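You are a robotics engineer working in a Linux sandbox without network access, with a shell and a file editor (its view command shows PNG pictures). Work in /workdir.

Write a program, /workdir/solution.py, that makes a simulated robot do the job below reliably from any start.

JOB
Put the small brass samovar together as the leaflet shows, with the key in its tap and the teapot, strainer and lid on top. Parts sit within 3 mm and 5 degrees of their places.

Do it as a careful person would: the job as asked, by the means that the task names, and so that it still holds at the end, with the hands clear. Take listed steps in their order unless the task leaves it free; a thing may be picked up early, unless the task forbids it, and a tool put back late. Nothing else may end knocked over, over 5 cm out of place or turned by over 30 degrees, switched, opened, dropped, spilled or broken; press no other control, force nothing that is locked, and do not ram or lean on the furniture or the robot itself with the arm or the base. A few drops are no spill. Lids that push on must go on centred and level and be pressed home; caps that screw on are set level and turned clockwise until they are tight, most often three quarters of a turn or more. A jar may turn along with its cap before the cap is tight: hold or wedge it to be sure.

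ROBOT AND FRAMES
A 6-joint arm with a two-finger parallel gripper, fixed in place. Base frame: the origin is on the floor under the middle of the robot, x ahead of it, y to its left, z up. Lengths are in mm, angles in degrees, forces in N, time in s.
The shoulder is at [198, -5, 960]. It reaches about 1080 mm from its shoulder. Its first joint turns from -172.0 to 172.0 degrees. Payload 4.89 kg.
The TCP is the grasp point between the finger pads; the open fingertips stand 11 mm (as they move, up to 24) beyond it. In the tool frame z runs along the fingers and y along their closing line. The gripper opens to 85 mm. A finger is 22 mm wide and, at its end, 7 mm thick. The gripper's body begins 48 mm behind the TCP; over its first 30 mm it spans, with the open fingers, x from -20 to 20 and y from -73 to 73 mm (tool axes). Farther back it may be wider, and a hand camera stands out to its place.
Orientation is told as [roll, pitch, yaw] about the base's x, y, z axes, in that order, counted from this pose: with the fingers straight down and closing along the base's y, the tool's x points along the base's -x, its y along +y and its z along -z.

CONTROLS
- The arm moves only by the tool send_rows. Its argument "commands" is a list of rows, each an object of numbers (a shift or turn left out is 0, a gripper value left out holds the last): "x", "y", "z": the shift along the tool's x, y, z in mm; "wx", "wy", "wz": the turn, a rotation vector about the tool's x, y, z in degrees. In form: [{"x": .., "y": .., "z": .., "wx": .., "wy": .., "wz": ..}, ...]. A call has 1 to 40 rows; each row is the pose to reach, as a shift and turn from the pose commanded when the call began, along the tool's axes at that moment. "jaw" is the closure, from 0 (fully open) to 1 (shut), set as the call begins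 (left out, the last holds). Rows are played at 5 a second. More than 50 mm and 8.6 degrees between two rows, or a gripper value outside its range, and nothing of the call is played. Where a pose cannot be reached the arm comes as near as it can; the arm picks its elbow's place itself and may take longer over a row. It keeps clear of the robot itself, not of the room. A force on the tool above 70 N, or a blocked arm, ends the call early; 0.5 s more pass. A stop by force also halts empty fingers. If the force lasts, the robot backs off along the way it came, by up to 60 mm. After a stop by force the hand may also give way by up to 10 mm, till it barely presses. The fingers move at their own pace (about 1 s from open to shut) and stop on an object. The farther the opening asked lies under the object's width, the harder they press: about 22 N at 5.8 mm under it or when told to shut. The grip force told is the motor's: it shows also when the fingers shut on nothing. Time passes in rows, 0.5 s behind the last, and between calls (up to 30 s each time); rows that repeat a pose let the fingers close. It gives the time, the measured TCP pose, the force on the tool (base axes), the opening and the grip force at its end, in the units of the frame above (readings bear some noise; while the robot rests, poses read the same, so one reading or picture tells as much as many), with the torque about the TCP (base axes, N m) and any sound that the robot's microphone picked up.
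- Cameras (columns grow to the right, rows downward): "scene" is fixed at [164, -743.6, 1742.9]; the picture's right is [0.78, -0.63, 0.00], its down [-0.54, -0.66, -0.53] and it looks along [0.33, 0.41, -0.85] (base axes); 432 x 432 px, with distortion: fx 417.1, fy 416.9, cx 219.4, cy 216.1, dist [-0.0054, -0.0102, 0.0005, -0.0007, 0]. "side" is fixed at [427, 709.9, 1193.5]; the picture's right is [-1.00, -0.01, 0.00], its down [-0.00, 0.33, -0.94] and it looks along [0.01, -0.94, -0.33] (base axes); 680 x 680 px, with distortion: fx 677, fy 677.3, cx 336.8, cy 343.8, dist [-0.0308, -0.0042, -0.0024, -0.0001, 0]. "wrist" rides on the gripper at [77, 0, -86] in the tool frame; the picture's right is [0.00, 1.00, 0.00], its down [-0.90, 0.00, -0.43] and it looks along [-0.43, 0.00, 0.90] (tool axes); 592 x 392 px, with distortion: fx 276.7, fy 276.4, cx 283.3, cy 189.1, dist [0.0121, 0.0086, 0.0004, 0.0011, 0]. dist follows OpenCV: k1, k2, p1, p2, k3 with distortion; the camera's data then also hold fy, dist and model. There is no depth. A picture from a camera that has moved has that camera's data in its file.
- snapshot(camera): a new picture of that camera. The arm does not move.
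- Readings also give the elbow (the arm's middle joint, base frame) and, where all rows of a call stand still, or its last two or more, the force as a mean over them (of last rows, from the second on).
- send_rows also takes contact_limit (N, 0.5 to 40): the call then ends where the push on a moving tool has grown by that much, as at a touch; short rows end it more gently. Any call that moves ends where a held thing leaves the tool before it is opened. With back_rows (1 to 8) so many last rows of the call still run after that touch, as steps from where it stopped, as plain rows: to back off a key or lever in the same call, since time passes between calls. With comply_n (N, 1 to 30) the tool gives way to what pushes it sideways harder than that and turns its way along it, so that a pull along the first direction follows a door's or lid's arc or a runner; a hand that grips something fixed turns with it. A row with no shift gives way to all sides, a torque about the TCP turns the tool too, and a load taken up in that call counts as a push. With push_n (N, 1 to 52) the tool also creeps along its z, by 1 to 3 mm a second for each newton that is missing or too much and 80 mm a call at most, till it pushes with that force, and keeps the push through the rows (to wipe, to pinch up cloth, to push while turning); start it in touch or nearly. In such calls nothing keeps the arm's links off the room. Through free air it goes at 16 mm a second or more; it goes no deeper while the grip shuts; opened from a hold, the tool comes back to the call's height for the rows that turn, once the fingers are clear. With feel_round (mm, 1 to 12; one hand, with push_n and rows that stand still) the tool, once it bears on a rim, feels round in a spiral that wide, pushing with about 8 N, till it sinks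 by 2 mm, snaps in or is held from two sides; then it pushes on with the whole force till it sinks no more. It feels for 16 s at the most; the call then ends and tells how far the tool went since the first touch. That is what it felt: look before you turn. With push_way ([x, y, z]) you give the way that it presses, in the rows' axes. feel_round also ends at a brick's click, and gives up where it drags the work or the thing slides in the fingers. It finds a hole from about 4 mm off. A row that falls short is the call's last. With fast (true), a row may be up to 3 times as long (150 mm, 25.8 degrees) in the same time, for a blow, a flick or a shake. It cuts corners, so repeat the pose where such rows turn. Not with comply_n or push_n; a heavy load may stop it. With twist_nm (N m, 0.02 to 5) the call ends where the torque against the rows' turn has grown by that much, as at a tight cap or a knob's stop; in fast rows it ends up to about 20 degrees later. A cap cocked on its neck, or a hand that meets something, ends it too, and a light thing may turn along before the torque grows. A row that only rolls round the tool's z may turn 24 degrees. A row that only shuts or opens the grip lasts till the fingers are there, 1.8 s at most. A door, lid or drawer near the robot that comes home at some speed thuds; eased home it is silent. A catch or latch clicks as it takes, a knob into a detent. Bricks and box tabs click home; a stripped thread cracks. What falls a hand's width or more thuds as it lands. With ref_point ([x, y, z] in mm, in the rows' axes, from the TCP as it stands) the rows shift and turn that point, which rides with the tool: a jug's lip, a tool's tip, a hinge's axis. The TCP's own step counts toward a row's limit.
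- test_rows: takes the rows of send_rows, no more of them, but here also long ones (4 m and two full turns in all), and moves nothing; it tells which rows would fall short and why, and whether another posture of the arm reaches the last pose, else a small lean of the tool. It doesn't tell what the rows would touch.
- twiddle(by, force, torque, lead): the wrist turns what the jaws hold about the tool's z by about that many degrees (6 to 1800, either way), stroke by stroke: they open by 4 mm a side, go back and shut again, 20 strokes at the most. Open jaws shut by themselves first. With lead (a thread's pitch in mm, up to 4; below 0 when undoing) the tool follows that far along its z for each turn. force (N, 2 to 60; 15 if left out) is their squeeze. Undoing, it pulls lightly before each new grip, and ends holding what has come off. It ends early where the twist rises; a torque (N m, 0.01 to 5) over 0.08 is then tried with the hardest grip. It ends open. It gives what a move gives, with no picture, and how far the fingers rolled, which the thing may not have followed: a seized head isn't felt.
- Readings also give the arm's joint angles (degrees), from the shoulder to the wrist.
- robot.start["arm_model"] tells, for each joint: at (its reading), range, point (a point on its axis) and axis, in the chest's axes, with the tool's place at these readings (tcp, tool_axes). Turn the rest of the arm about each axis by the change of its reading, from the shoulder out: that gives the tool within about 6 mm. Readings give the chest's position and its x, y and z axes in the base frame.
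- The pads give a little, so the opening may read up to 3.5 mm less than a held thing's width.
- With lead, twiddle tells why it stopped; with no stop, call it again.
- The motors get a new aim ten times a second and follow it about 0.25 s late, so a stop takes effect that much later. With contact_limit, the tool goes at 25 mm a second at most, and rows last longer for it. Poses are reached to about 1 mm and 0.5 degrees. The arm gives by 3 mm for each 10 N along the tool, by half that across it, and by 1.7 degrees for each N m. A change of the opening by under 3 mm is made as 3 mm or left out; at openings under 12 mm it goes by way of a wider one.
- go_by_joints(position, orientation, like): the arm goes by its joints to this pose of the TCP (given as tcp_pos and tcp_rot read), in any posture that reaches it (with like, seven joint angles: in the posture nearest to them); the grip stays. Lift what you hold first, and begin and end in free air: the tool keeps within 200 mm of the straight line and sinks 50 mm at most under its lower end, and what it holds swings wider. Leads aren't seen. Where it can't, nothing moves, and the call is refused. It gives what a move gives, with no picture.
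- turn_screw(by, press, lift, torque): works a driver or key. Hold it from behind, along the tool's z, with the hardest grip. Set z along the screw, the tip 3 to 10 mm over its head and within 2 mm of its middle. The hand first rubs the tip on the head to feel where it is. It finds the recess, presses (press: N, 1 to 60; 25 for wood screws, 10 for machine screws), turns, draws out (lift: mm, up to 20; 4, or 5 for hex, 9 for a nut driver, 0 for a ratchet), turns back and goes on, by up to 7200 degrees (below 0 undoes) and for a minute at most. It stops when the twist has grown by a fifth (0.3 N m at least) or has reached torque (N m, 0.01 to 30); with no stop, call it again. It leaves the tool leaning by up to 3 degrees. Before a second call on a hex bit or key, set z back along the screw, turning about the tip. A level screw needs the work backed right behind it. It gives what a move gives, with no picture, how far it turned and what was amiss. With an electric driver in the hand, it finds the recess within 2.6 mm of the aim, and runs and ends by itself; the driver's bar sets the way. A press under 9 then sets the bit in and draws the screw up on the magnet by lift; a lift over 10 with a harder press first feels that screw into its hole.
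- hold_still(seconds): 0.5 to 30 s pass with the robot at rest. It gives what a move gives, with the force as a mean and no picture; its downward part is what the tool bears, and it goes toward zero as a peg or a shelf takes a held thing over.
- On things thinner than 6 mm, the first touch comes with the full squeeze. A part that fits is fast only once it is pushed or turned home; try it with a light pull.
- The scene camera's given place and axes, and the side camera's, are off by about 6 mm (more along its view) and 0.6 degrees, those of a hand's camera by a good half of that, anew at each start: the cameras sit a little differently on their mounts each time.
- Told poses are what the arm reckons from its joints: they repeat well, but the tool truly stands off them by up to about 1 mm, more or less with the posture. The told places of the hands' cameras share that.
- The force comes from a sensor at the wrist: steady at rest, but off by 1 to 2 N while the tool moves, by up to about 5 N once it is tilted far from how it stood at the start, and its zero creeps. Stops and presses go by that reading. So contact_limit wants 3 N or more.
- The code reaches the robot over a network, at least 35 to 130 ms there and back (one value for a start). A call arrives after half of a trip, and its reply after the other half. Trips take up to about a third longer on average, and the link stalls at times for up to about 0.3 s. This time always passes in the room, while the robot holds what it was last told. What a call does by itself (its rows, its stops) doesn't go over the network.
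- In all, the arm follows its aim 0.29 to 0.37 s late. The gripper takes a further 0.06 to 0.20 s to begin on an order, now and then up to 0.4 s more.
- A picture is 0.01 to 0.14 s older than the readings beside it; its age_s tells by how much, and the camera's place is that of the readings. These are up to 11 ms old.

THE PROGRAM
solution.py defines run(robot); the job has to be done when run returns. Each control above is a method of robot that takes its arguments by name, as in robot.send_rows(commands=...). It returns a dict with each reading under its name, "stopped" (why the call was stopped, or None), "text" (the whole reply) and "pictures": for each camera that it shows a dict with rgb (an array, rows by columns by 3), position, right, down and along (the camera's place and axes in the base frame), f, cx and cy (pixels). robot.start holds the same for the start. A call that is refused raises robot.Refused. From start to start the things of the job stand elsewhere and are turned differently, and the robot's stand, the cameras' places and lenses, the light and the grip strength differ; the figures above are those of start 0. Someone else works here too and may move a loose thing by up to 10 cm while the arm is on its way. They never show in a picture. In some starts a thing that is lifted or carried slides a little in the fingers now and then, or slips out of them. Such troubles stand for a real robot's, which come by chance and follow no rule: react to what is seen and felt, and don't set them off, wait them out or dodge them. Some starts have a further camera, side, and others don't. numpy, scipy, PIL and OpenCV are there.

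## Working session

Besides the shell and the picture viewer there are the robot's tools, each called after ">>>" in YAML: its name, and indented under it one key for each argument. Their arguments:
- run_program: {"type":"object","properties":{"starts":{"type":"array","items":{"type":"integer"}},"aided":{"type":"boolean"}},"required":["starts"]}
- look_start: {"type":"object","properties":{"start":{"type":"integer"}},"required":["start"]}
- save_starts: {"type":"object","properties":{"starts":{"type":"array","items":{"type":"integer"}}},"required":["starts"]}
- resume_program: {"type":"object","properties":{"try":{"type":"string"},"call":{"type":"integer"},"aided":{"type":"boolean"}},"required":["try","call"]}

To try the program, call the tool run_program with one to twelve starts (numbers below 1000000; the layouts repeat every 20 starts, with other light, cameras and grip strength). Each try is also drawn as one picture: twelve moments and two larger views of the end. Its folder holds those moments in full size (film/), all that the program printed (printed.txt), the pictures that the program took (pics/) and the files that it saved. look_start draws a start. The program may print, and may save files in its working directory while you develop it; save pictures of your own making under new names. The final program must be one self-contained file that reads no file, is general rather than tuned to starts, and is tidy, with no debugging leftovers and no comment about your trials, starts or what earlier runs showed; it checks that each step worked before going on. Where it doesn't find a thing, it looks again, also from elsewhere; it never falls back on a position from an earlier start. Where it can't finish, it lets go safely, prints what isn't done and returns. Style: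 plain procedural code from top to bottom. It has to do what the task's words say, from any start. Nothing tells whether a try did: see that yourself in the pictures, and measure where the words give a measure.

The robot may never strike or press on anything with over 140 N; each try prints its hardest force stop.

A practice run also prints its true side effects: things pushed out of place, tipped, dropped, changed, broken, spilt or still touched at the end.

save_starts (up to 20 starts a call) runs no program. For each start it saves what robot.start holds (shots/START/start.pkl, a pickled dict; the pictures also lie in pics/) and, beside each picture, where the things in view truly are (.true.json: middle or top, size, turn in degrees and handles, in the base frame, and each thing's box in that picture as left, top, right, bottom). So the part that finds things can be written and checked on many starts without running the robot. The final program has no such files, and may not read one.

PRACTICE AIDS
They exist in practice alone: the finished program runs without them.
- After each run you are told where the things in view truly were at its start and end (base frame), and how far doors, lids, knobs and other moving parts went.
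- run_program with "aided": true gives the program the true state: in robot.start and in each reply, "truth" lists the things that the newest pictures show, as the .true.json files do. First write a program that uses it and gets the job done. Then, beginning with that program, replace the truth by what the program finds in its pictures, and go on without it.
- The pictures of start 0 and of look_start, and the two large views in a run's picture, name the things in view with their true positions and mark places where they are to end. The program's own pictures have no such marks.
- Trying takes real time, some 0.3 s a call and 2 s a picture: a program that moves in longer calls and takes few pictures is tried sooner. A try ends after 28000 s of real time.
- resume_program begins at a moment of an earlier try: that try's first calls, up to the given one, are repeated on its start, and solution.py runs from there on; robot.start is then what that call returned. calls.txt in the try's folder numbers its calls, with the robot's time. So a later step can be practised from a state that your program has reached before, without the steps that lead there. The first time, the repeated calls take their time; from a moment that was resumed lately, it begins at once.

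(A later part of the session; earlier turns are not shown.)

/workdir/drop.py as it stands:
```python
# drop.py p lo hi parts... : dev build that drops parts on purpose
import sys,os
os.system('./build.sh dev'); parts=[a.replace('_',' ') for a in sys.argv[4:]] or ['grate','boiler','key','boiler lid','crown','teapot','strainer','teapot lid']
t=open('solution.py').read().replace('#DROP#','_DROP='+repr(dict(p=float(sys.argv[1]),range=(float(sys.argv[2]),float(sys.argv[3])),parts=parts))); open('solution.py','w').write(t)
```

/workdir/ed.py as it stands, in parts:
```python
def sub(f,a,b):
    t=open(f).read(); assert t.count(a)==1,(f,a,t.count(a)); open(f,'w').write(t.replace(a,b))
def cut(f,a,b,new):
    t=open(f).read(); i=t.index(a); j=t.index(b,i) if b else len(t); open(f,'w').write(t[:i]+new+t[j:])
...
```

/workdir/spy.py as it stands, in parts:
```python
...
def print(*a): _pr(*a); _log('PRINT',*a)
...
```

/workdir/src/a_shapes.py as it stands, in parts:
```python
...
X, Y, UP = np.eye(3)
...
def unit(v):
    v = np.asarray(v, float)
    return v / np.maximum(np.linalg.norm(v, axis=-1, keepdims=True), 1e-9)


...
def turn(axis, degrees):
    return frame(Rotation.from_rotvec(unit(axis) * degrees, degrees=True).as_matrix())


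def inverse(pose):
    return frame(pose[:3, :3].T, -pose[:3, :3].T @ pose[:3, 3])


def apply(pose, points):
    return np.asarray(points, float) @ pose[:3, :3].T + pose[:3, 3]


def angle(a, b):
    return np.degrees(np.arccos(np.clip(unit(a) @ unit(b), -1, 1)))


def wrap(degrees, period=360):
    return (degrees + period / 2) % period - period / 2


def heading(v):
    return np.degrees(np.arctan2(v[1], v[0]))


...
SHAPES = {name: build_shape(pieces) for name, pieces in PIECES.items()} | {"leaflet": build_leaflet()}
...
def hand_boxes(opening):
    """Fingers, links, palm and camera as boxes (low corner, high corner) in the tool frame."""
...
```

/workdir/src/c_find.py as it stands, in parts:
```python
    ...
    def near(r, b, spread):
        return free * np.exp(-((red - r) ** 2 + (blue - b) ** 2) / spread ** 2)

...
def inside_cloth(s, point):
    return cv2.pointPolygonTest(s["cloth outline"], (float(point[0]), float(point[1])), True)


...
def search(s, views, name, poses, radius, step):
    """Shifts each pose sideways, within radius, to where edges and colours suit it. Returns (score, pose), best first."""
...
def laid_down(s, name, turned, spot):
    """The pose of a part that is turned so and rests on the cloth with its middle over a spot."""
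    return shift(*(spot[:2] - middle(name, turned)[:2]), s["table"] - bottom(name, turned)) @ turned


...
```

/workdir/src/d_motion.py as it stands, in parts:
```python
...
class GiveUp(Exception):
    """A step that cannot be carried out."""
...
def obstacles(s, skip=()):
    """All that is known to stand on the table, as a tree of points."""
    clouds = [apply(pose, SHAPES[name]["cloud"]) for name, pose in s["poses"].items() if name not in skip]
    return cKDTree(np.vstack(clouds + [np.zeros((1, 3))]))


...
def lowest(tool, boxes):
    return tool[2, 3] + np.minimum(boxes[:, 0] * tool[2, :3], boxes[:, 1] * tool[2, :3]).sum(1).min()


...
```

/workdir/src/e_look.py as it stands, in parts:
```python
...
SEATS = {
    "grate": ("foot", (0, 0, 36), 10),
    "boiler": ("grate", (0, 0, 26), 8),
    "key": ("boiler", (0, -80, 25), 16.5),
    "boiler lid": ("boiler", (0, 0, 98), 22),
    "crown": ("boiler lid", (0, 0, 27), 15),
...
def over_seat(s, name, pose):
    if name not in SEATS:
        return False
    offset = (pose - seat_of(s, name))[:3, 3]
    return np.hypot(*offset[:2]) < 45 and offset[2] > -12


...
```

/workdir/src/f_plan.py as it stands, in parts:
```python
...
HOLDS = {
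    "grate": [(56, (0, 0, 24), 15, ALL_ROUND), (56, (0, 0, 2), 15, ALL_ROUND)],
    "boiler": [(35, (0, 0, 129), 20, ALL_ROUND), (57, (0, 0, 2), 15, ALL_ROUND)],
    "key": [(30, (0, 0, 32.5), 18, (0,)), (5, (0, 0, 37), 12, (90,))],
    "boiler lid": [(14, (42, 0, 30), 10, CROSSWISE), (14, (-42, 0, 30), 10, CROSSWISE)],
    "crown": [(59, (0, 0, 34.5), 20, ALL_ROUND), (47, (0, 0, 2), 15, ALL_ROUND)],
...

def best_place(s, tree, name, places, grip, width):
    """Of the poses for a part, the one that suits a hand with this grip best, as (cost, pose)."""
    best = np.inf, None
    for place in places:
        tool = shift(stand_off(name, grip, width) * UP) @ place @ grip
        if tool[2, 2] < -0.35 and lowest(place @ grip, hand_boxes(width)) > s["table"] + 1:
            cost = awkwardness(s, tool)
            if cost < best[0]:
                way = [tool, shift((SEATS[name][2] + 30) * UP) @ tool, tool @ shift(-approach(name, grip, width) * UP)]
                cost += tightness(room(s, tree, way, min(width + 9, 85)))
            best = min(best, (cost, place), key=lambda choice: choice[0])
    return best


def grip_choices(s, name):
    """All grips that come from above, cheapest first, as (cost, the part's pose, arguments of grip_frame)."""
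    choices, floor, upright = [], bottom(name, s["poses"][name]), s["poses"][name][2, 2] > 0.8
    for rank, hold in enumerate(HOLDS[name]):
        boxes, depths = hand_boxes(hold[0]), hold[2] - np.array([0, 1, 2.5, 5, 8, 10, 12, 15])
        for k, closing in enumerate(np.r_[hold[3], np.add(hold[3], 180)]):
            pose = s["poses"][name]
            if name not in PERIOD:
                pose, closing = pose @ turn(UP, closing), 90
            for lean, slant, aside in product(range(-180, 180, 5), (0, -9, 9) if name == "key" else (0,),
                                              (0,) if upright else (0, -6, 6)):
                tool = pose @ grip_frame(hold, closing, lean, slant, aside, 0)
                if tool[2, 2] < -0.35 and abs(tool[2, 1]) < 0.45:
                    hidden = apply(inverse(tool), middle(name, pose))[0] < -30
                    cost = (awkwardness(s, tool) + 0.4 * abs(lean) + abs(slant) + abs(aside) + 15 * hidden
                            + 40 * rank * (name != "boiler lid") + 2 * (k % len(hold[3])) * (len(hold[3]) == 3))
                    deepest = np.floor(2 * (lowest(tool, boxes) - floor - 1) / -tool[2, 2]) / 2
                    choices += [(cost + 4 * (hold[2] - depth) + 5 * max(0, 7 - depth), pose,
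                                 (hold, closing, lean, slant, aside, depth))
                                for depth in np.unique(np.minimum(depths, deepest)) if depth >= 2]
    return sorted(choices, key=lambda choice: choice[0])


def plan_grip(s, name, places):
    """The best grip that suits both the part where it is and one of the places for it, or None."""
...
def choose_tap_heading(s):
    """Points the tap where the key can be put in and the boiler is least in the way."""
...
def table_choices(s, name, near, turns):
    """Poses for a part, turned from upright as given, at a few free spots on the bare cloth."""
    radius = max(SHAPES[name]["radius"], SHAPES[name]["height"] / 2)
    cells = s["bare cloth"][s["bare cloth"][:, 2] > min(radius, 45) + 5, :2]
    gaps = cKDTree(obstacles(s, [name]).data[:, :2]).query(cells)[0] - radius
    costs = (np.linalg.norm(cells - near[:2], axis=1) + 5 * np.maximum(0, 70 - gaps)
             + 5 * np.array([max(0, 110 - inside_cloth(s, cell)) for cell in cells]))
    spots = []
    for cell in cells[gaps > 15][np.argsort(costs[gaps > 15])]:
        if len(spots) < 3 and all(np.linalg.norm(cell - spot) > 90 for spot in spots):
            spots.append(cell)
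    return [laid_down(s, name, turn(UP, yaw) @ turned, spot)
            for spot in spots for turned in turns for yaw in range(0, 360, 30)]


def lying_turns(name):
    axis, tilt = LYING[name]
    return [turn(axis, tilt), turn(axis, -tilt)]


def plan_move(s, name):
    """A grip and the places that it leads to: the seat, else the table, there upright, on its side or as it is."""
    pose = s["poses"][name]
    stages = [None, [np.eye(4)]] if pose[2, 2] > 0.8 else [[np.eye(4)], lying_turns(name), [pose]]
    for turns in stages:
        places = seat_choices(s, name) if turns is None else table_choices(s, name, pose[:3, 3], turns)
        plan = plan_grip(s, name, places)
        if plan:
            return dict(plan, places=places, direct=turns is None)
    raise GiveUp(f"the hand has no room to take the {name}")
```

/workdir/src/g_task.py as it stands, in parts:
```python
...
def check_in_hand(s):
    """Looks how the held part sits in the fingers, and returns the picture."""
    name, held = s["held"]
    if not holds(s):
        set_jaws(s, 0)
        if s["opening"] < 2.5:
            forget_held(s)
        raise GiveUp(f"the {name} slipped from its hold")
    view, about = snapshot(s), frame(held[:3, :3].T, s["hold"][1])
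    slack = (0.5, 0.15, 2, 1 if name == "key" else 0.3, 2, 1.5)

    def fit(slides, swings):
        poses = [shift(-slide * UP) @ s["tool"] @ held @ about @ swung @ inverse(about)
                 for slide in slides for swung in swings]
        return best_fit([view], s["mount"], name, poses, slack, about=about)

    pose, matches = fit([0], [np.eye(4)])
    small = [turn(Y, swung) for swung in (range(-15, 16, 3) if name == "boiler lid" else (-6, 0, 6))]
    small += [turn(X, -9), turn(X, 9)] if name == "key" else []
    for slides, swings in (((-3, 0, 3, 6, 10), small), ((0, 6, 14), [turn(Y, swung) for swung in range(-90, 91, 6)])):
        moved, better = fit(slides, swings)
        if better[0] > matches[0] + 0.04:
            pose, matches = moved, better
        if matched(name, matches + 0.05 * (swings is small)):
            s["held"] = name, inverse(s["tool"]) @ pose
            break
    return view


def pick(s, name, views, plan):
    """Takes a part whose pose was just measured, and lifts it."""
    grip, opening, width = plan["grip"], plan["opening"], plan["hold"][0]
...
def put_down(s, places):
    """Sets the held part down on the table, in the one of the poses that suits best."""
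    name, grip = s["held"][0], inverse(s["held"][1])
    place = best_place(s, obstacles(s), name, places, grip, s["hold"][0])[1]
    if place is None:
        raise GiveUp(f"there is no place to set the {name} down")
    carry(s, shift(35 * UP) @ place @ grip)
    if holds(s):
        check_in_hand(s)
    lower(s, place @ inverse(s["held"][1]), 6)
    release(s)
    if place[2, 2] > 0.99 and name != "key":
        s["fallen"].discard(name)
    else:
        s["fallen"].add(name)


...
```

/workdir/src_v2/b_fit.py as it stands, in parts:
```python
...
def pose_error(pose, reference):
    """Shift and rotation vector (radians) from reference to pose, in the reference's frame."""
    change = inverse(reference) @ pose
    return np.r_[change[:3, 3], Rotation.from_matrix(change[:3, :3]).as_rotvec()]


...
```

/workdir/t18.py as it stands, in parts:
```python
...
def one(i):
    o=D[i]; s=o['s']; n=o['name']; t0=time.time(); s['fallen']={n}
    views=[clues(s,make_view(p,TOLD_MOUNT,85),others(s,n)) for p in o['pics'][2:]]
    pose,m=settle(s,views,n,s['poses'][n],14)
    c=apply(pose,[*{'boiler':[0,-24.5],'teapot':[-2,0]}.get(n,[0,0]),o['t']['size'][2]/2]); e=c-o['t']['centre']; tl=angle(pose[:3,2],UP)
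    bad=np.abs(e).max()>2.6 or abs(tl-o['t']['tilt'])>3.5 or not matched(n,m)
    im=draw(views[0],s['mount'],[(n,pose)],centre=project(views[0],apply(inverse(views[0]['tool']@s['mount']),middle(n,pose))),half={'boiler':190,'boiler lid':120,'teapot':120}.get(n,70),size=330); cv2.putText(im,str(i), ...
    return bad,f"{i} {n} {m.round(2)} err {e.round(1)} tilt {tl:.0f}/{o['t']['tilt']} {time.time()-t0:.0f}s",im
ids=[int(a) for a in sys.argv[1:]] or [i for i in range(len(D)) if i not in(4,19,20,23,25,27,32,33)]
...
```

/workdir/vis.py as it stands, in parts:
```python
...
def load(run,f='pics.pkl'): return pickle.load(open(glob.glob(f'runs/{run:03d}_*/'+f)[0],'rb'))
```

```bash
cd /workdir && cat src/c_find.py; cat t20.py; cat ed.py; ls runs | tail -30
```

```text
# ---------------------------------------------------------------- finding things

WORK_AREA = np.array([(220, -900), (1000, 480)])  # the corners of all that is searched
LEANS = {"grate": 15, "boiler lid": 9, "crown": 18, "teapot": 20, "strainer": 20, "teapot lid": 22}  # on a board's edge


def plane_points(corners, z, step):
    x, y = np.mgrid[corners[0][0]:corners[1][0]:step, corners[0][1]:corners[1][1]:step]
    return np.dstack([x, y, np.full(x.shape, float(z))])


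def seen_at(s, view, image, points):
    """Samples an image that belongs to a view where it shows the points (rows by columns by 3)."""
    return sample(image, project(view, apply(inverse(view["tool"] @ s["mount"]), points)))


def cloth_colour(s, views):
    """The green cloth's colour, by which the light's cast is taken out."""
    points = plane_points(WORK_AREA, s["table"], 8)
    logs = np.log(np.vstack([seen_at(s, v, np.maximum(v["image"], 0), points).reshape(-1, 3) for v in views]) + 10)
    return np.median(logs[logs[:, 1] - (logs[:, 0] + logs[:, 2]) / 2 > 0.11], 0)


def clues(s, view, known):
    """A view's edges and colours, blanked where the hand and the known (name, pose) things show."""
    height, width = view["image"].shape[:2]
    rays = (np.dstack(np.meshgrid(np.arange(2, width, 4), np.arange(2, height, 4))) - view["middle"]) / view["focal"]
    points = apply(s["mount"], 300 * np.dstack([rays, np.ones(rays.shape[:2])])).reshape(-1, 3)
    taken = cv2.resize(np.uint8(hidden_by_hand(view["opening"], points, s["mount"][:3, 3])).reshape(rays.shape[:2]),
                       (width, height), interpolation=cv2.INTER_NEAREST)
    for name, pose in known:
        points = apply(inverse(view["tool"] @ s["mount"]) @ pose, SHAPES[name]["cloud"])
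        points = points[points[:, 2] > 30]
        pixels = project(view, points)
        inside = in_picture(view, pixels, -20)
        sizes = 0.7 * SHAPES[name]["spacing"] * view["focal"][0] / points[inside, 2] + 1.5
        for pixel, size in zip(np.round(pixels[inside]).astype(int).tolist(), sizes.astype(int).tolist()):
            cv2.circle(taken, pixel, size, 1, -1)
    free = np.float32(taken == 0)
    logs = np.log(np.maximum(view["image"], 0) + 10) - np.float32(s["cloth"])
    red, blue = logs[..., 0] - logs[..., 1], logs[..., 2] - logs[..., 1]

    def near(r, b, spread):
        return free * np.exp(-((red - r) ** 2 + (blue - b) ** 2) / spread ** 2)

    return dict(view, free=free, edges=view["edges"] * free[..., None], cloth=near(0, 0, 0.07),
                brass=free * np.clip((-blue - 0.08) / 0.15, 0, 1) * (red > 0.1), pale=near(0.205, 0.085, 0.055),
                wood=near(0.45, -0.03, 0.14), pine=near(0.3, -0.02, 0.09))


def colour_map(s, views, colour, points):
    """How well the views agree that the points have a colour."""
    return (sum(seen_at(s, view, view[colour], points) for view in views)
            / (sum(seen_at(s, view, view["free"], points) for view in views) + 0.3))


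def bare_cloth(s, views):
    """Where the bare cloth shows, as rows of x, y and the distance to anything else."""
    points = plane_points(WORK_AREA, s["table"], 8)
    share = cv2.medianBlur(colour_map(s, [clues(s, view, []) for view in views], "cloth", points), 3)
    margin = 8 * cv2.distanceTransform(np.pad(np.uint8(share > 0.35), 1), cv2.DIST_L2, 5)[1:-1, 1:-1]
    return np.c_[points[margin > 12][:, :2], margin[margin > 12]]


def inside_cloth(s, point):
    return cv2.pointPolygonTest(s["cloth outline"], (float(point[0]), float(point[1])), True)


def likely_spots(s, views, name, count):
    """Where on the table most of a part's colour shows."""
    shape = SHAPES[name]
    height = min(shape["height"], 1.5 * shape["radius"]) if name in s["fallen"] else shape["height"]
    points = plane_points(WORK_AREA, s["table"] + BOARD / 2 + 0.7 * height, 4)
    found = colour_map(s, views, shape["colours"][0], points)
    size = min(shape["radius"], 50) / 4
    found = cv2.GaussianBlur(found, (0, 0), 0.6 * size)
    peaks = (found == cv2.dilate(found, np.ones((2 * int(size) + 1,) * 2))) & (found > 0.06)
    spots = points[peaks][np.argsort(-found[peaks])]
    return [spot[:2] for spot in spots if inside_cloth(s, spot) > -12][:count]


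def search(s, views, name, poses, radius, step):
    """Shifts each pose sideways, within radius, to where edges and colours suit it. Returns (score, pose), best first."""
    shape = SHAPES[name]
    shifts = plane_points([(-radius, -radius), (radius + 0.1, radius + 0.1)], 0, step).reshape(-1, 1, 3)
    found = []
    for pose in poses:
        edge, colour = np.zeros((2, len(shifts))), np.zeros((2, len(shifts)))
        for view in views:
            to_camera = inverse(view["tool"] @ s["mount"]) @ pose
            if not in_picture(view, project(view, to_camera[:3, 3]), -1.2 * (radius + shape["radius"])):
                continue
            eye, skin = inverse(to_camera)[:3, 3], shape["skin"]
            points, tangents, outward = outline(shape, eye)
            rim = np.arange(0, len(points), 1 + len(points) // 200)
            rim = rim[~hidden_by_part(shape, (points + 1.1 * outward)[rim], eye)]
            top = np.flatnonzero((skin[:, 3:] @ unit(eye) > 0.5) & (skin[:, 3:] @ pose[2, :3] > 0.2))
            top = top[::1 + len(top) // 100]
            top = top[~hidden_by_part(shape, skin[top, :3] + skin[top, 3:], eye)]
            if min(len(rim), len(top)) < 3:
                continue
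            n = edge_pixels(view, to_camera, points[rim], tangents[rim])[1]
            doubled = np.c_[n[:, 0] ** 2 - n[:, 1] ** 2, 2 * n[:, 0] * n[:, 1]]
            where = project(view, np.float32(apply(to_camera, np.vstack([points[rim], skin[top, :3]])))
                            + np.float32(shifts @ (pose[:3, :3] @ to_camera[:3, :3].T)))
            free, on_rim, on_top = sample(view["free"], where), where[:, :len(rim)], where[:, len(rim):]
            edge += (sample(view["edges"], on_rim) * doubled).sum(2).mean(1), free[:, :len(rim)].mean(1)
            tints = shape["colours"][top]
            colour += (sum(sample(view[tint], on_top[:, tints == tint]).sum(1) for tint in set(tints)) / len(top),
                       free[:, len(rim):].mean(1))
        scores = edge[0] / (edge[1] + 0.4) * colour[0] / (colour[1] + 0.4)
        found.append((scores.max(), shift(shifts[scores.argmax()]) @ pose))
    return ranked(found)


def ranked(found):
    return sorted(found, key=lambda item: -item[0])


def softened(views, point, blur):
    """The views with their edges blurred by so many mm at a point."""
    return [dict(view, edges=cv2.GaussianBlur(view["edges"], (0, 0), blur * view["focal"][0] / max(
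        100, np.linalg.norm(apply(view["tool"], TOLD_MOUNT[:3, 3]) - point)))) for view in views]


def spun(pose, angles):
    return [pose @ turn(UP, yaw) for yaw in angles]


def leaned(pose, height, lean, count):
    """The pose, leaned to all sides about a point on its axis."""
    return [pose @ shift(height * UP) @ turn((np.cos(a), np.sin(a), 0), lean) @ shift(-height * UP)
            for a in np.arange(count) * 2 * np.pi / count]


def support(s, views, name, pose, beyond=0):
    """How many of a part's edge points (beyond a radius) lie on edges in the views, less a share of all that show."""
    total = 0
    for view in views:
        points, tangents = visible_edges(view, s["mount"], name, pose, neighbours(s, name, pose))
        chosen = np.hypot(*points[:, :2].T) >= beyond
        if chosen.any():
            offset, weight, _ = edge_equations(view, s["mount"], pose, points[chosen], tangents[chosen], 1.5)
            total += np.sum(weight * np.exp(-(offset / 0.9) ** 2) - (0.2 if beyond else 0.35))
    return total


def refine(s, views, name, poses, slack):
    """The best fit from the poses, tried again from other leans and turns. Returns pose and matches."""
    blockers = neighbours(s, name, poses[0])

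    def best(starts, beyond=0):
        fits = [best_fit(views, s["mount"], name, [start], slack, others=blockers) for start in starts]
        return max(fits, key=lambda fit: support(s, views, name, fit[0])
                   + (3 * support(s, views, name, fit[0], beyond) if beyond else 0))

    pose, matches = best(poses)
    for lean in (6, 11):
        if name in LEANS and 0.2 < matches.max() and matches[matches > 0].min() < 0.6:
            pose, matches = best([pose, *leaned(pose, 0.8 * SHAPES[name]["height"], lean, 5)])
    if name in PERIOD and matches.max() > 0.2:
        poses = spun(pose, np.arange(0, PERIOD[name], 12 if name == "key" else 4))
        turned = search(s, softened(views, pose[:3, 3], 1.1), name, poses, 0, 1)[0][1]
        pose, matches = best([pose, *spun(turned, range(0, PERIOD[name], 180))], BODY_RADIUS.get(name, 0))
    return pose, matches


def middle(name, pose):
    return apply(pose, SHAPES[name]["height"] / 2 * UP)


def bottom(name, pose):
    return apply(pose, SHAPES[name]["cloud"])[:, 2].min()


def laid_down(s, name, turned, spot):
    """The pose of a part that is turned so and rests on the cloth with its middle over a spot."""
    return shift(*(spot[:2] - middle(name, turned)[:2]), s["table"] - bottom(name, turned)) @ turned


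def distinct(found, name, count):
    """The best few of the ranked poses that differ from each other."""
    poses = []
    for _, pose in found:
        if len(poses) < count and all(angle(pose[:3, 2], other[:3, 2]) > 14
                                      or name in PERIOD and angle(pose[:3, 0], other[:3, 0]) > 25 for other in poses):
            poses.append(pose)
    return poses


def tumbled_poses(s, views, name, spot, radius, floor):
    """The likeliest poses of a part that lies any way up near a spot, about so high over the table."""
    size, centre = SHAPES[name]["radius"] ** 0.5 / 5, SHAPES[name]["height"] / 2
    poses = [shift(floor * UP) @ laid_down(s, name, turn(UP, yaw) @ turn(X, tilt) @ turn(UP, spin), spot)
             for tilt in range(0, 181, 20) for spin in range(0, PERIOD.get(name, 1), 45)
             for yaw in np.linspace(0, 360, 1 + int(17 * np.sin(np.radians(tilt))), endpoint=False)]
    found = search(s, softened(views, spot, 2.4 * size), name, poses, radius + 6 * size, 3 * size)
    for count, lean, blur in ((14, 10, 1.5), (8, 5, 1)):
        poses = [shift(z * UP) @ turned for pose in distinct(found, name, count) for z in (-lean / 2.5, 0, lean / 2.5)
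                 for turned in [pose, *leaned(pose, centre, lean, 6), *spun(pose, (-1.5 * lean, 1.5 * lean))]]
        found = search(s, softened(views, spot, blur * size), name, poses, 4 * blur * size, blur * size)
    return distinct(found, name, 5)


def standing_poses(s, views, name, pose, radius):
    """The likeliest poses of a part that stands near a pose: on the cloth, on a board or on its edge."""
    turns = spun(turn(UP, heading(pose[:3, 0])), range(0, 180, 20) if name == "key" else [0])
    poses = [shift(z * UP) @ laid_down(s, name, turned, middle(name, pose)) for turned in turns
             for z in ([0] if name == "foot" else [0, BOARD])]
    if name in LEANS:
        poses += leaned(shift(6 * UP) @ poses[0], SHAPES[name]["height"] / 2, LEANS[name], 8)
    return search(s, softened(views, pose[:3, 3], 1.1), name, poses, radius, 2)


def settle(s, views, name, pose, radius):
    """Searches for a part that rests on the table near a pose, and fits it there. Returns pose and matches."""
    found = standing_poses(s, views, name, pose, radius)
    poses = [pose for score, pose in found[:3] if score > 0.04]
    if name in s["fallen"]:
        poses += tumbled_poses(s, views, name, middle(name, pose), radius, BOARD / 2)
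    if not poses:
        return found[0][1], np.zeros(len(views))
    return refine(s, views, name, poses, (5, 8) if name in LEANS or name in s["fallen"] else (5, 5, 5, 1, 1, 10))


def collides(s, name, pose):
    """Whether a part in this pose would take the place of other things."""
    return np.mean(obstacles(s, [name]).query(apply(pose, SHAPES[name]["cloud"]))[0] < 3.5) > 0.12


def others(s, name):
    return [(other, pose) for other, pose in s["poses"].items() if other != name]


def neighbours(s, name, pose):
    return [(other, place) for other, place in others(s, name)
            if np.linalg.norm((place - pose)[:2, 3]) < SHAPES[other]["radius"] + 130]


def detect(s, views, name):
    """The likeliest poses of a part anywhere on the table, best first, as (score, pose)."""
    views, shape = [clues(s, view, others(s, name)) for view in views], SHAPES[name]
    poses = [settle(s, views, name, shift(*spot, s["table"]), 10 + 2 * round(min(shape["radius"], 60) / 8))[0]
             for spot in likely_spots(s, views, name, 4 if shape["radius"] > 20 else 8)]
    return search(s, views, name, [pose for pose in poses if not collides(s, name, pose)], 0, 1)


def detect_leaflet(s, views):
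    views = [clues(s, view, []) for view in views]
    poses = [shift(x, y, s["table"]) @ turn(UP, yaw) for x in (850, 1050) for y in (-450, -250, -50)
             for yaw in range(-120, -59, 5)]
    score, pose = search(s, softened(views, poses[0][:3, 3], 5), "leaflet", poses, 100, 10)[0]
    pose = fit_pose(views, s["mount"], "leaflet", pose, (20, 20, 3, 1, 1, 10), reaches=(10, 6, 6, 4, 3, 3))[0]
    return score, pose
# offline: plan + carry from saved states, drawn from above
import sys,copy
exec(open('dev.py').read())
from multiprocessing import Pool
def one(d):
    global move
    ST=pickle.load(open(d+'/states.pkl','rb')); ims=[]; seen=set(); txt=[]
    for k,(n,S) in ST.items():
        s=copy.deepcopy(S); s['failed grips']=[]; name=next(p for p in SEATS if p not in s['seated'])
        if name in seen or name not in s['poses']: continue
        seen.add(name); t0=time.time()
        s['view']=dict(image=np.zeros((392,592,3)),focal=np.array([276.,276.]),middle=np.array([283.,189.]))
        if name=='boiler': choose_tap_heading(s)
        plan=plan_move(s,name); t1=time.time(); del s['poses'][name]
        s['tool']=plan['pose']@plan['grip']; s['held']=name,inverse(plan['grip']); s['hold']=plan['hold']; s['opening']=plan['hold'][0]; way=[s['tool']]
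        def move(s,*g,**k): way.extend(g); s['tool']=g[-1]
        lift_clear(s,25+16*(name=='key')); tree=obstacles(s)
        if plan['direct']:
            seat=best_place(s,tree,name,plan['places'],plan['grip'],s['opening'])[1]
            carry(s,overlook(s,tree,SEATS[name][0],shift((SEATS[name][2]+30)*UP)@seat@plan['grip']))
        im=np.full((300,560,3),255,np.uint8); px=lambda p:(int((480-p[1])*.4),int((950-p[0])*.4))
        cv2.polylines(im,[np.int32([px(p[0]) for p in s['cloth outline']])],True,(0,150,0))
        for p in tree.data[::3]: cv2.circle(im,px(p),1,(120,120,120),-1)
        for a,b in zip(way,way[1:]): cv2.line(im,px(a[:3,3]),px(b[:3,3]),(255,0,0),1)
        for p in apply(way[0],held_points(s))[::2]: cv2.circle(im,px(p),1,(200,160,0),-1)
        H=[int(bottom(name,w@s['held'][1])-s['table']) for w in way]
        cv2.putText(im,f"{name} {H}",(3,290),0,.55,(0,0,200),1); ims.append(cv2.resize(im,None,fx=.7,fy=.7,interpolation=cv2.INTER_AREA))
        txt.append(f"{name} {plan['cost']:.0f} {t1-t0:.0f}+{time.time()-t1:.0f}s")
    print(d,txt,flush=True); return ims
ims=sum(Pool(2).map(one,['runs/'+a for a in sys.argv[1:]]),[]); save('/tmp/show.png',ims,4)
def sub(f,a,b):
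    t=open(f).read(); assert t.count(a)==1,(f,a,t.count(a)); open(f,'w').write(t.replace(a,b))
def cut(f,a,b,new):
    t=open(f).read(); i=t.index(a); j=t.index(b,i) if b else len(t); open(f,'w').write(t[:i]+new+t[j:])
A,B,C,D,E,F,G=['src/'+n for n in('a_shapes.py','b_fit.py','c_find.py','d_motion.py','e_look.py','f_plan.py','g_task.py')]
014_start68
014_start69
014_start70
014_start71
014_start72
014_start73
015_start62
015_start64
015_start65
015_start68
016_start4
016_start61
016_start62
016_start65
016_start68
016_start70
017_start0
017_start14
017_start15
017_start16
018_start1
018_start12
018_start18
018_start19
018_start22
018_start36
022_start0
022_start14
022_start15
022_start16
```

```bash
cd /workdir && cat dev.py | head -30; python3 - <<'E'
import re,glob,collections,numpy as np
M=collections.defaultdict(list)
for f in sorted(glob.glob('runs/01[4-9]*/log.txt')+glob.glob('runs/02*/log.txt')):
    part=None
    for l in open(f):
        m=re.search(r'\] round (.*)',l)
        if m: part=m.group(1)
        m=re.search(r'check_in_hand w \S+ \[([\d. ]+)\]',l)
        if m: M[part].append((float(m.group(1)),f[5:-8]))
for p,v in M.items():
    a=np.array([x for x,_ in v]); print(p,len(a),np.round(np.percentile(a,[0,2,5,10,50]),2),collections.Counter(f for x,f in v if x<(0.36 if p=='key' else 0.45)).most_common(8))
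E
grep -n "key" runs/022_start0/log.txt | head -20
```

```text
import glob, pickle, time
for f in sorted(glob.glob('/workdir/src/[a-y]_*.py')): exec(compile(open(f).read(),f,'exec'))
from vis import save, load
TN={'samovar foot':'foot','fire grate':'grate','samovar boiler':'boiler','tap key':'key','boiler lid':'boiler lid','teapot crown':'crown','small rose teapot':'teapot','tea strainer':'strainer','small rose teapot lid':'teapot lid','foot':'foot','boiler':'boiler','teapot':'teapot','teapot lid':'teapot lid'}
def truth_pose(t):
    n=TN[t['name']]; off={'boiler':[0,24.5],'teapot':[4,0]}.get(n,[0,0])
    return shift(t['centre'])@turn(UP,t['yaw'])@shift(*off,-t['size'][2]/2)
def start_mount(st):
    m=st['arm_model']; tool=frame(np.array(m['tool_axes']).T,st['tcp_pos']); return inverse(tool)@camera_pose(st['pictures']['wrist'])
def draw(view,mount,items,centre=None,half=90,size=440,others=(),dots=True):
    cam=inverse(view['tool']@mount)
    n,pose=items[0]
    c=project(view,apply(cam@pose,[0,0,SHAPES[n]['height']*.6])) if centre is None else np.array(centre,float)
    s=size/(2*half); M=np.array([[s,0,size/2-s*c[0]],[0,s,size/2-s*c[1]]])
    im=np.uint8(np.clip(cv2.warpAffine(view['image'],M,(size,size),flags=cv2.INTER_CUBIC),0,255))
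    for n,pose in items if dots else []:
        P,T=visible_edges(view,mount,n,pose,others)
        for p in project(view,apply(cam@pose,P)): cv2.circle(im,tuple(np.int32(np.round((p@M[:,:2].T+M[:,2])*16))),14,(255,0,255),-1,cv2.LINE_AA,4)
    return im
None 312 [0.27 0.31 0.35 0.44 0.66] [('014_start63', 3), ('014_start65', 3), ('014_start66', 3), ('014_start69', 3), ('014_start70', 3), ('014_start71', 3), ('014_start72', 3), ('014_start73', 3)]
grate 62 [0.55 0.55 0.56 0.61 0.69] []
boiler 64 [0.33 0.34 0.38 0.39 0.53] [('022_start15', 19), ('016_start4', 1)]
key 73 [0.47 0.49 0.53 0.54 0.63] []
boiler lid 26 [0.59 0.6  0.6  0.6  0.64] []
crown 35 [0.5  0.51 0.53 0.54 0.61] []
teapot 20 [0.29 0.4  0.57 0.6  0.66] [('022_start14', 1)]
strainer 21 [0.65 0.65 0.65 0.66 0.7 ] []
teapot lid 19 [0.6  0.61 0.62 0.69 0.8 ] []
42:[127 p40 296s] round key
43:[131 p42 304s] locate key [0.6  0.58] err[ 0.3 -0.4 -0.6] tilt 0.4/0 dyaw 0.2
46:[141 p44 326s] FORCED key h 72 r 210
48:[144 p44 331s] PRINT Trying again: the key slipped from its hold.
49:[144 p44 331s] round key
50:[152 p48 372s] locate key [0.72 0.64] err[-0.6 -0.9 -0.6] tilt 100.1/100 dyaw 0.6
53:[162 p50 400s] PRINT Trying again: there is no place to set the key down.
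55:[165 p50 407s] round key
56:[173 p54 450s] locate key [0.71 0.65] err[-0.8 -0.5 -0.2] tilt 99.7/100 dyaw -0.2
59:[181 p56 476s] PRINT Trying again: there is no place to set the key down.
61:[184 p56 483s] round key
62:[192 p60 526s] locate key [0.7  0.64] err[-0.1 -1.2 -0.2] tilt 99.2/100 dyaw -0.1
65:[200 p62 553s] way key (494,-90,51) (527,4,35) (716,28,35)
69:[208 p63 569s] round key
70:[216 p67 612s] locate key [0.68 0.67] err[-0.5 -0.2  0.1] tilt 99.8/100 dyaw -0.1
76:[233 p70 647s] round key
77:[241 p74 678s] locate key [0.66 0.68] err[-0.8 -0.6 -0.3] tilt 99.8/100 dyaw 0.1
84:[259 p77 713s] round key
85:[267 p81 755s] locate key [0.69 0.69] err[-0.  -0.8  0.1] tilt 100.1/100 dyaw -0.2
88:[276 p83 775s] PRINT Trying again: there is no place to set the key down.
```

```bash
cd /workdir && python3 - <<'E'
from ed import *
sub(F,'''    for rank, hold in enumerate(HOLDS[name]):
        boxes, depths''','''    slants = (0, -9, 9) if name == "key" else (0,)
    asides = (0,) if upright else (0, -8.5, 8.5) if name == "key" else (0, -6, 6)
    for rank, hold in enumerate(HOLDS[name]):
        boxes, depths''')
sub(F,'''product(range(-180, 180, 5), (0, -9, 9) if name == "key" else (0,),
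                                              (0,) if upright else (0, -6, 6)):''','''product(range(-180, 180, 5), slants, asides):''')
cut(F,'def plan_move','    for turns in stages','''def plan_move(s, name):
    """A grip and the places that it leads to: the seat, else the table, there upright, on its side or as it is."""
    pose = s["poses"][name]
    stages = [None] * bool(pose[2, 2] > 0.8 or name == "key") + [[np.eye(4)]]
    stages += [lying_turns(name)] * bool(pose[2, 2] < -0.5) + [[pose]] * bool(pose[2, 2] <= 0.8)
''')
sub(F,"lowest(place @ grip, hand_boxes(width)) > s[\"table\"] + 1:","lowest(place @ grip, hand_boxes(width)) > s[\"table\"] + floor:")
sub(F,"def best_place(s, tree, name, places, grip, width):","def best_place(s, tree, name, places, grip, width, floor=0.9):")
sub(G,'''places, grip, s["hold"][0])[1]
    if place is None''','''places, grip, s["hold"][0], floor=-3)[1]
    if place is None''')
sub(G,'''            s["held"] = name, inverse(s["tool"]) @ pose
            break
    return view
''','''            s["held"] = name, inverse(s["tool"]) @ pose
            return view
    if name not in s["fallen"]:
        s["fallen"].add(name)
        raise GiveUp(f"the {name} has shifted in the hand")
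    return view
''')
E
cat > t21.py <<'E'
# offline: plans for fallen parts lying at random
import sys,copy
exec(open('dev.py').read())
from multiprocessing import Pool
name=sys.argv[1].replace('_',' '); N=int(sys.argv[2]); mode=sys.argv[3]
def one(d):
    ST=pickle.load(open(d+'/states.pkl','rb')); rng=np.random.default_rng(len(d)+int(d[-1]))
    S=next((S for k,(n,S) in ST.items() if next(p for p in SEATS if p not in S['seated'])==name),None)
    if S is None: return
    out=[]
    for k in range(N):
        s=copy.deepcopy(S); s['failed grips']=[]; a,b=s['poses'][name][:2,3],s['poses']['foot'][:2,3]
        for _ in range(200):
            spot=a+rng.random()*(b-a)+rng.normal(0,50,2)
            t=lying_turns(name)[k%2] if mode=='lie' else turn(X,180)
            pose=laid_down(s,name,turn(UP,rng.uniform(0,360))@t,spot)
            if obstacles(s,[name]).query(apply(pose,SHAPES[name]['cloud']))[0].min()>8 and inside_cloth(s,spot)>20 and not over_seat(s,name,pose): break
        s['poses'][name]=pose; t0=time.time(); txt=f"gap{obstacles(s,[name]).query(apply(pose,SHAPES[name]['cloud']))[0].min():.0f}"
        for step in range(4):
            if name=='boiler': choose_tap_heading(s)
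            try: plan=plan_move(s,name)
            except GiveUp as e: txt+=' NONE'; break
            place=best_place(s,obstacles(s,[name]),name,plan['places'],plan['grip'],plan['hold'][0])[1]
            tool=plan['pose']@plan['grip']
            txt+=f" [{'SEAT' if plan['direct'] else 'tilt%.0f'%angle(place[:3,2],UP)} pick {angle(tool[:3,2],-UP):.0f}{'^' if tool[2,0]>0 else 'v'} place {angle((place@plan['grip'])[:3,2],-UP):.0f} w{plan['hold'][0]} d{plan['depth']} c{plan['cost']:.0f}]"
            if plan['direct'] or place[2,2]>.99: break
            s['poses'][name]=place
        out.append(txt+f" {time.time()-t0:.0f}s")
    print(d,*out,sep='\n   ',flush=True)
Pool(2).map(one,['runs/'+a for a in sys.argv[4:]],1)
E
export OMP_NUM_THREADS=1 OPENBLAS_NUM_THREADS=1; timeout 550 python3 t21.py key 5 lie 022_start0 022_start14 022_start15 022_start16 016_start4 016_start61 016_start65 016_start70
```

```text
runs/022_start14
   gap163 [tilt0 pick 60^ place 40 w30 d3.5 c193] 3s
   gap37 [tilt0 pick 60^ place 41 w30 d2.5 c221] 4s
   gap79 [tilt0 pick 35v place 65 w30 d3.0 c205] 6s
   gap124 [tilt0 pick 55^ place 45 w30 d3.5 c196] 5s
   gap68 NONE 3s
runs/022_start0
   gap26 [tilt100 pick 0v place 0 w30 d4.0 c147] [tilt0 pick 35v place 65 w30 d2.0 c232] 6s
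   gap20 NONE 6s
   gap37 [SEAT pick 60^ place 40 w30 d3.5 c195] 1s
   gap63 [tilt0 pick 35v place 65 w30 d2.0 c230] 4s
   gap11 [tilt100 pick 10v place 10 w30 d3.0 c197] [tilt0 pick 35v place 65 w30 d3.0 c201] 6s
runs/022_start16
   gap22 [tilt100 pick 2^ place 2 w30 d3.0 c193] [SEAT pick 50^ place 51 w30 d2.0 c225] 3s
   gap94 [SEAT pick 55^ place 45 w30 d3.5 c192] 1s
   gap106 [SEAT pick 40^ place 60 w30 d3.0 c204] 1s
   gap24 [SEAT pick 55^ place 45 w30 d3.5 c223] 1s
   gap47 [SEAT pick 55^ place 45 w30 d3.5 c193] 1s
runs/022_start15
   gap53 [tilt100 pick 0v place 0 w30 d4.0 c146] [tilt100 pick 0v place 0 w30 d4.0 c142] [tilt100 pick 0v place 0 w30 d4.0 c142] [tilt100 pick 0v place 0 w30 d4.0 c142] 6s
   gap39 NONE 3s
   gap61 [tilt0 pick 60^ place 40 w30 d3.5 c191] 2s
   gap24 [tilt0 pick 55^ place 45 w30 d3.5 c221] 5s
   gap45 [tilt100 pick 0v place 0 w30 d4.0 c145] [tilt0 pick 35v place 65 w30 d3.0 c200] 3s
runs/016_start61
   gap19 [tilt100 pick 2^ place 2 w30 d3.0 c213] [SEAT pick 50^ place 51 w30 d2.0 c225] 2s
   gap36 [SEAT pick 55^ place 45 w30 d3.5 c194] 1s
   gap24 [SEAT pick 40v place 60 w30 d2.0 c245] 2s
   gap63 [SEAT pick 55^ place 45 w30 d3.5 c212] 1s
   gap18 [SEAT pick 55^ place 45 w30 d3.5 c193] 1s
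runs/016_start4
   gap34 [tilt100 pick 25v place 25 w30 d3.0 c202] [SEAT pick 55^ place 46 w30 d2.0 c219] 7s
   gap50 [tilt100 pick 10v place 10 w30 d2.0 c179] [SEAT pick 60^ place 40 w30 d3.5 c194] 7s
   gap25 [tilt100 pick 30v place 30 w30 d3.0 c226] [SEAT pick 35^ place 65 w30 d2.0 c224] 8s
   gap58 [tilt100 pick 5v place 5 w30 d3.0 c172] [tilt100 pick 0v place 0 w30 d4.0 c141] [tilt100 pick 0v place 0 w30 d4.0 c141] [tilt100 pick 0v place 0 w30 d4.0 c141] 9s
   gap32 [tilt100 pick 50^ place 50 w30 d3.0 c251] [SEAT pick 35^ place 65 w30 d2.0 c228] 8s
runs/016_start65
   gap31 [tilt100 pick 40^ place 40 w30 d3.0 c226] [SEAT pick 45^ place 55 w30 d2.0 c226] 11s
   gap38 [tilt100 pick 35v place 35 w30 d2.0 c251] [tilt100 pick 0v place 0 w30 d4.0 c171] [SEAT pick 55^ place 45 w30 d3.5 c190] 15s
   gap55 [SEAT pick 55^ place 45 w30 d3.5 c191] 2s
   gap40 [SEAT pick 50^ place 50 w30 d3.0 c200] 2s
   gap19 [SEAT pick 55^ place 46 w30 d2.0 c244] 1s
runs/016_start70
   gap47 [SEAT pick 55^ place 45 w30 d3.5 c191] 2s
   gap35 [tilt100 pick 60^ place 60 w30 d3.5 c276] [tilt100 pick 0v place 0 w30 d4.0 c144] [SEAT pick 40^ place 60 w30 d3.0 c199] 11s
   gap42 [SEAT pick 45^ place 55 w30 d2.0 c226] 1s
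   gap17 [SEAT pick 55^ place 45 w30 d3.5 c194] 2s
   gap12 [SEAT pick 50^ place 50 w30 d3.0 c201] 2s
```

```bash
cd /workdir && python3 - <<'E'
from ed import *
cut(F,'    return [laid_down(s, name, turn(UP, yaw) @ turned, spot)','def lying_turns','''    poses = [laid_down(s, name, turn(UP, yaw) @ turned, spot)
             for spot in spots for turned in turns for yaw in range(0, 360, 30)]
    return [pose for pose in poses if pose[:2, 2] @ unit((s["shoulder"] - pose[:3, 3])[:2]) < 0.3]  # top end outward


''')
sub(F,'''        plan = plan_grip(s, name, places)
''','''        if turns and turns[0] is pose:
            places = [place for place in places if np.linalg.norm(pose_error(place, pose) * [1, 1, 1, 80, 80, 80]) > 60]
        plan = plan_grip(s, name, places)
''')
sub('t21.py',"txt+=' NONE'","txt+=f\" NONE {np.round(s['poses'][name][:2,3])} foot {np.round(b)} r {np.linalg.norm(s['poses'][name][:2,3]-b):.0f} axis {wrap(heading(s['poses'][name][:3,2])-heading(s['poses'][name][:2,3]-b)):.0f}\"")
E
export OMP_NUM_THREADS=1 OPENBLAS_NUM_THREADS=1; timeout 550 python3 t21.py key 10 lie 022_start0 022_start14 022_start15 016_start4 | grep -v "^   gap[0-9]* \[\(SEAT\|tilt0\)"
```

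```text
runs/022_start0
   gap26 [tilt100 pick 0v place 0 w30 d4.0 c147] [tilt0 pick 35v place 65 w30 d2.0 c232] 6s
   gap20 NONE [ 553. -198.] foot [ 617. -258.] r 87 axis -103 8s
   gap11 [tilt100 pick 10v place 10 w30 d3.0 c198] [SEAT pick 60^ place 40 w30 d3.5 c197] 8s
   gap38 [tilt100 pick 0v place 0 w30 d4.0 c144] [tilt0 pick 35v place 65 w30 d2.0 c232] 4s
   gap17 [tilt100 pick 2v place 2 w30 d3.0 c185] [tilt0 pick 35v place 65 w30 d2.0 c232] 7s
   gap75 [tilt100 pick 0v place 0 w30 d4.0 c156] [SEAT pick 60^ place 40 w30 d3.5 c194] 4s
   gap13 NONE [ 626. -117.] foot [ 617. -258.] r 141 axis 136 5s
runs/022_start14
   gap68 NONE [ 431. -119.] foot [ 577. -175.] r 157 axis -142 4s
   gap50 [tilt100 pick 0v place 0 w30 d4.0 c158] [tilt0 pick 60^ place 40 w30 d3.5 c194] 6s
   gap15 NONE [ 569. -105.] foot [ 577. -175.] r 71 axis 82 6s
runs/022_start15
   gap53 [tilt100 pick 0v place 0 w30 d4.0 c146] [tilt100 pick 0v place 0 w30 d4.0 c142] [tilt0 pick 55^ place 45 w30 d3.5 c191] 6s
   gap39 NONE [ 392. -104.] foot [ 495. -193.] r 135 axis -158 4s
   gap45 [tilt100 pick 0v place 0 w30 d4.0 c146] [tilt0 pick 60^ place 40 w30 d3.5 c194] 7s
   gap57 [tilt100 pick 0v place 0 w30 d4.0 c145] [tilt0 pick 60^ place 40 w30 d3.5 c194] 6s
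   gap51 [tilt100 pick 2v place 2 w30 d3.0 c192] [tilt100 pick 5^ place 5 w30 d3.0 c159] [tilt0 pick 55^ place 45 w30 d3.5 c192] 16s
runs/016_start4
   gap34 [tilt100 pick 25v place 25 w30 d3.0 c202] [SEAT pick 55^ place 46 w30 d2.0 c219] 11s
   gap50 [tilt100 pick 10v place 10 w30 d2.0 c179] [SEAT pick 60^ place 40 w30 d3.5 c194] 9s
   gap25 [tilt100 pick 30v place 30 w30 d3.0 c226] [SEAT pick 35^ place 65 w30 d2.0 c224] 12s
   gap58 [tilt100 pick 5v place 5 w30 d3.0 c172] [tilt100 pick 0v place 0 w30 d4.0 c141] [SEAT pick 35^ place 65 w30 d2.0 c224] 8s
   gap32 [tilt100 pick 50^ place 50 w30 d3.0 c252] [SEAT pick 65^ place 35 w30 d4.0 c208] 7s
   gap31 NONE [ 490. -151.] foot [ 565. -251.] r 126 axis -153 4s
   gap66 [tilt100 pick 15v place 15 w30 d2.5 c202] [tilt100 pick 0v place 0 w30 d4.0 c142] [tilt100 pick 0v place 0 w30 d4.0 c141] [tilt100 pick 0v place 0 w30 d4.0 c142] 8s
```

```bash
cd /workdir && python3 - <<'E'
from ed import *
sub(F,'''    costs = (np.linalg.norm(cells - near[:2], axis=1) + 5 * np.maximum(0, 70 - gaps)
''','''    strain = np.abs(np.linalg.norm(cells - s["shoulder"][:2], axis=1) - 540)
    costs = (np.linalg.norm(cells - near[:2], axis=1) + 5 * np.maximum(0, 70 - gaps) + 3 * np.maximum(0, strain - 100)
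''')
E
export OMP_NUM_THREADS=1 OPENBLAS_NUM_THREADS=1; timeout 550 python3 t21.py key 10 lie 022_start15 016_start4 | grep -v "^   gap[0-9]* \[\(SEAT\|tilt0\)" | cut -c1-170; python3 drop.py 1 0.2 0.9 key
```

```text
runs/016_start4
   gap34 [tilt100 pick 25v place 25 w30 d3.0 c200] [SEAT pick 60^ place 40 w30 d3.5 c194] 6s
   gap50 [tilt100 pick 10v place 10 w30 d2.0 c179] [SEAT pick 55^ place 46 w30 d2.0 c219] 5s
   gap25 [tilt100 pick 30v place 30 w30 d3.0 c226] [SEAT pick 60^ place 40 w30 d3.5 c194] 7s
   gap58 [tilt100 pick 5v place 5 w30 d3.0 c173] [SEAT pick 60^ place 40 w30 d3.5 c194] 4s
   gap32 [tilt100 pick 50^ place 50 w30 d3.0 c252] [SEAT pick 60^ place 40 w30 d3.5 c195] 6s
   gap31 NONE [ 490. -151.] foot [ 565. -251.] r 126 axis -153 3s
   gap66 [tilt100 pick 15v place 15 w30 d2.5 c205] [SEAT pick 60^ place 40 w30 d3.5 c196] 5s
runs/022_start15
   gap53 [tilt100 pick 0v place 0 w30 d4.0 c146] [tilt100 pick 0v place 0 w30 d4.0 c142] [tilt0 pick 55^ place 45 w30 d3.5 c191] 5s
   gap39 NONE [ 392. -104.] foot [ 495. -193.] r 135 axis -158 3s
   gap45 [tilt100 pick 0v place 0 w30 d4.0 c146] [tilt0 pick 60^ place 40 w30 d3.5 c194] 4s
   gap57 [tilt100 pick 0v place 0 w30 d4.0 c145] [tilt0 pick 60^ place 40 w30 d3.5 c194] 4s
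   gap51 [tilt100 pick 2v place 2 w30 d3.0 c189] [tilt0 pick 35v place 65 w30 d2.0 c231] 6s
1696 solution.py
```

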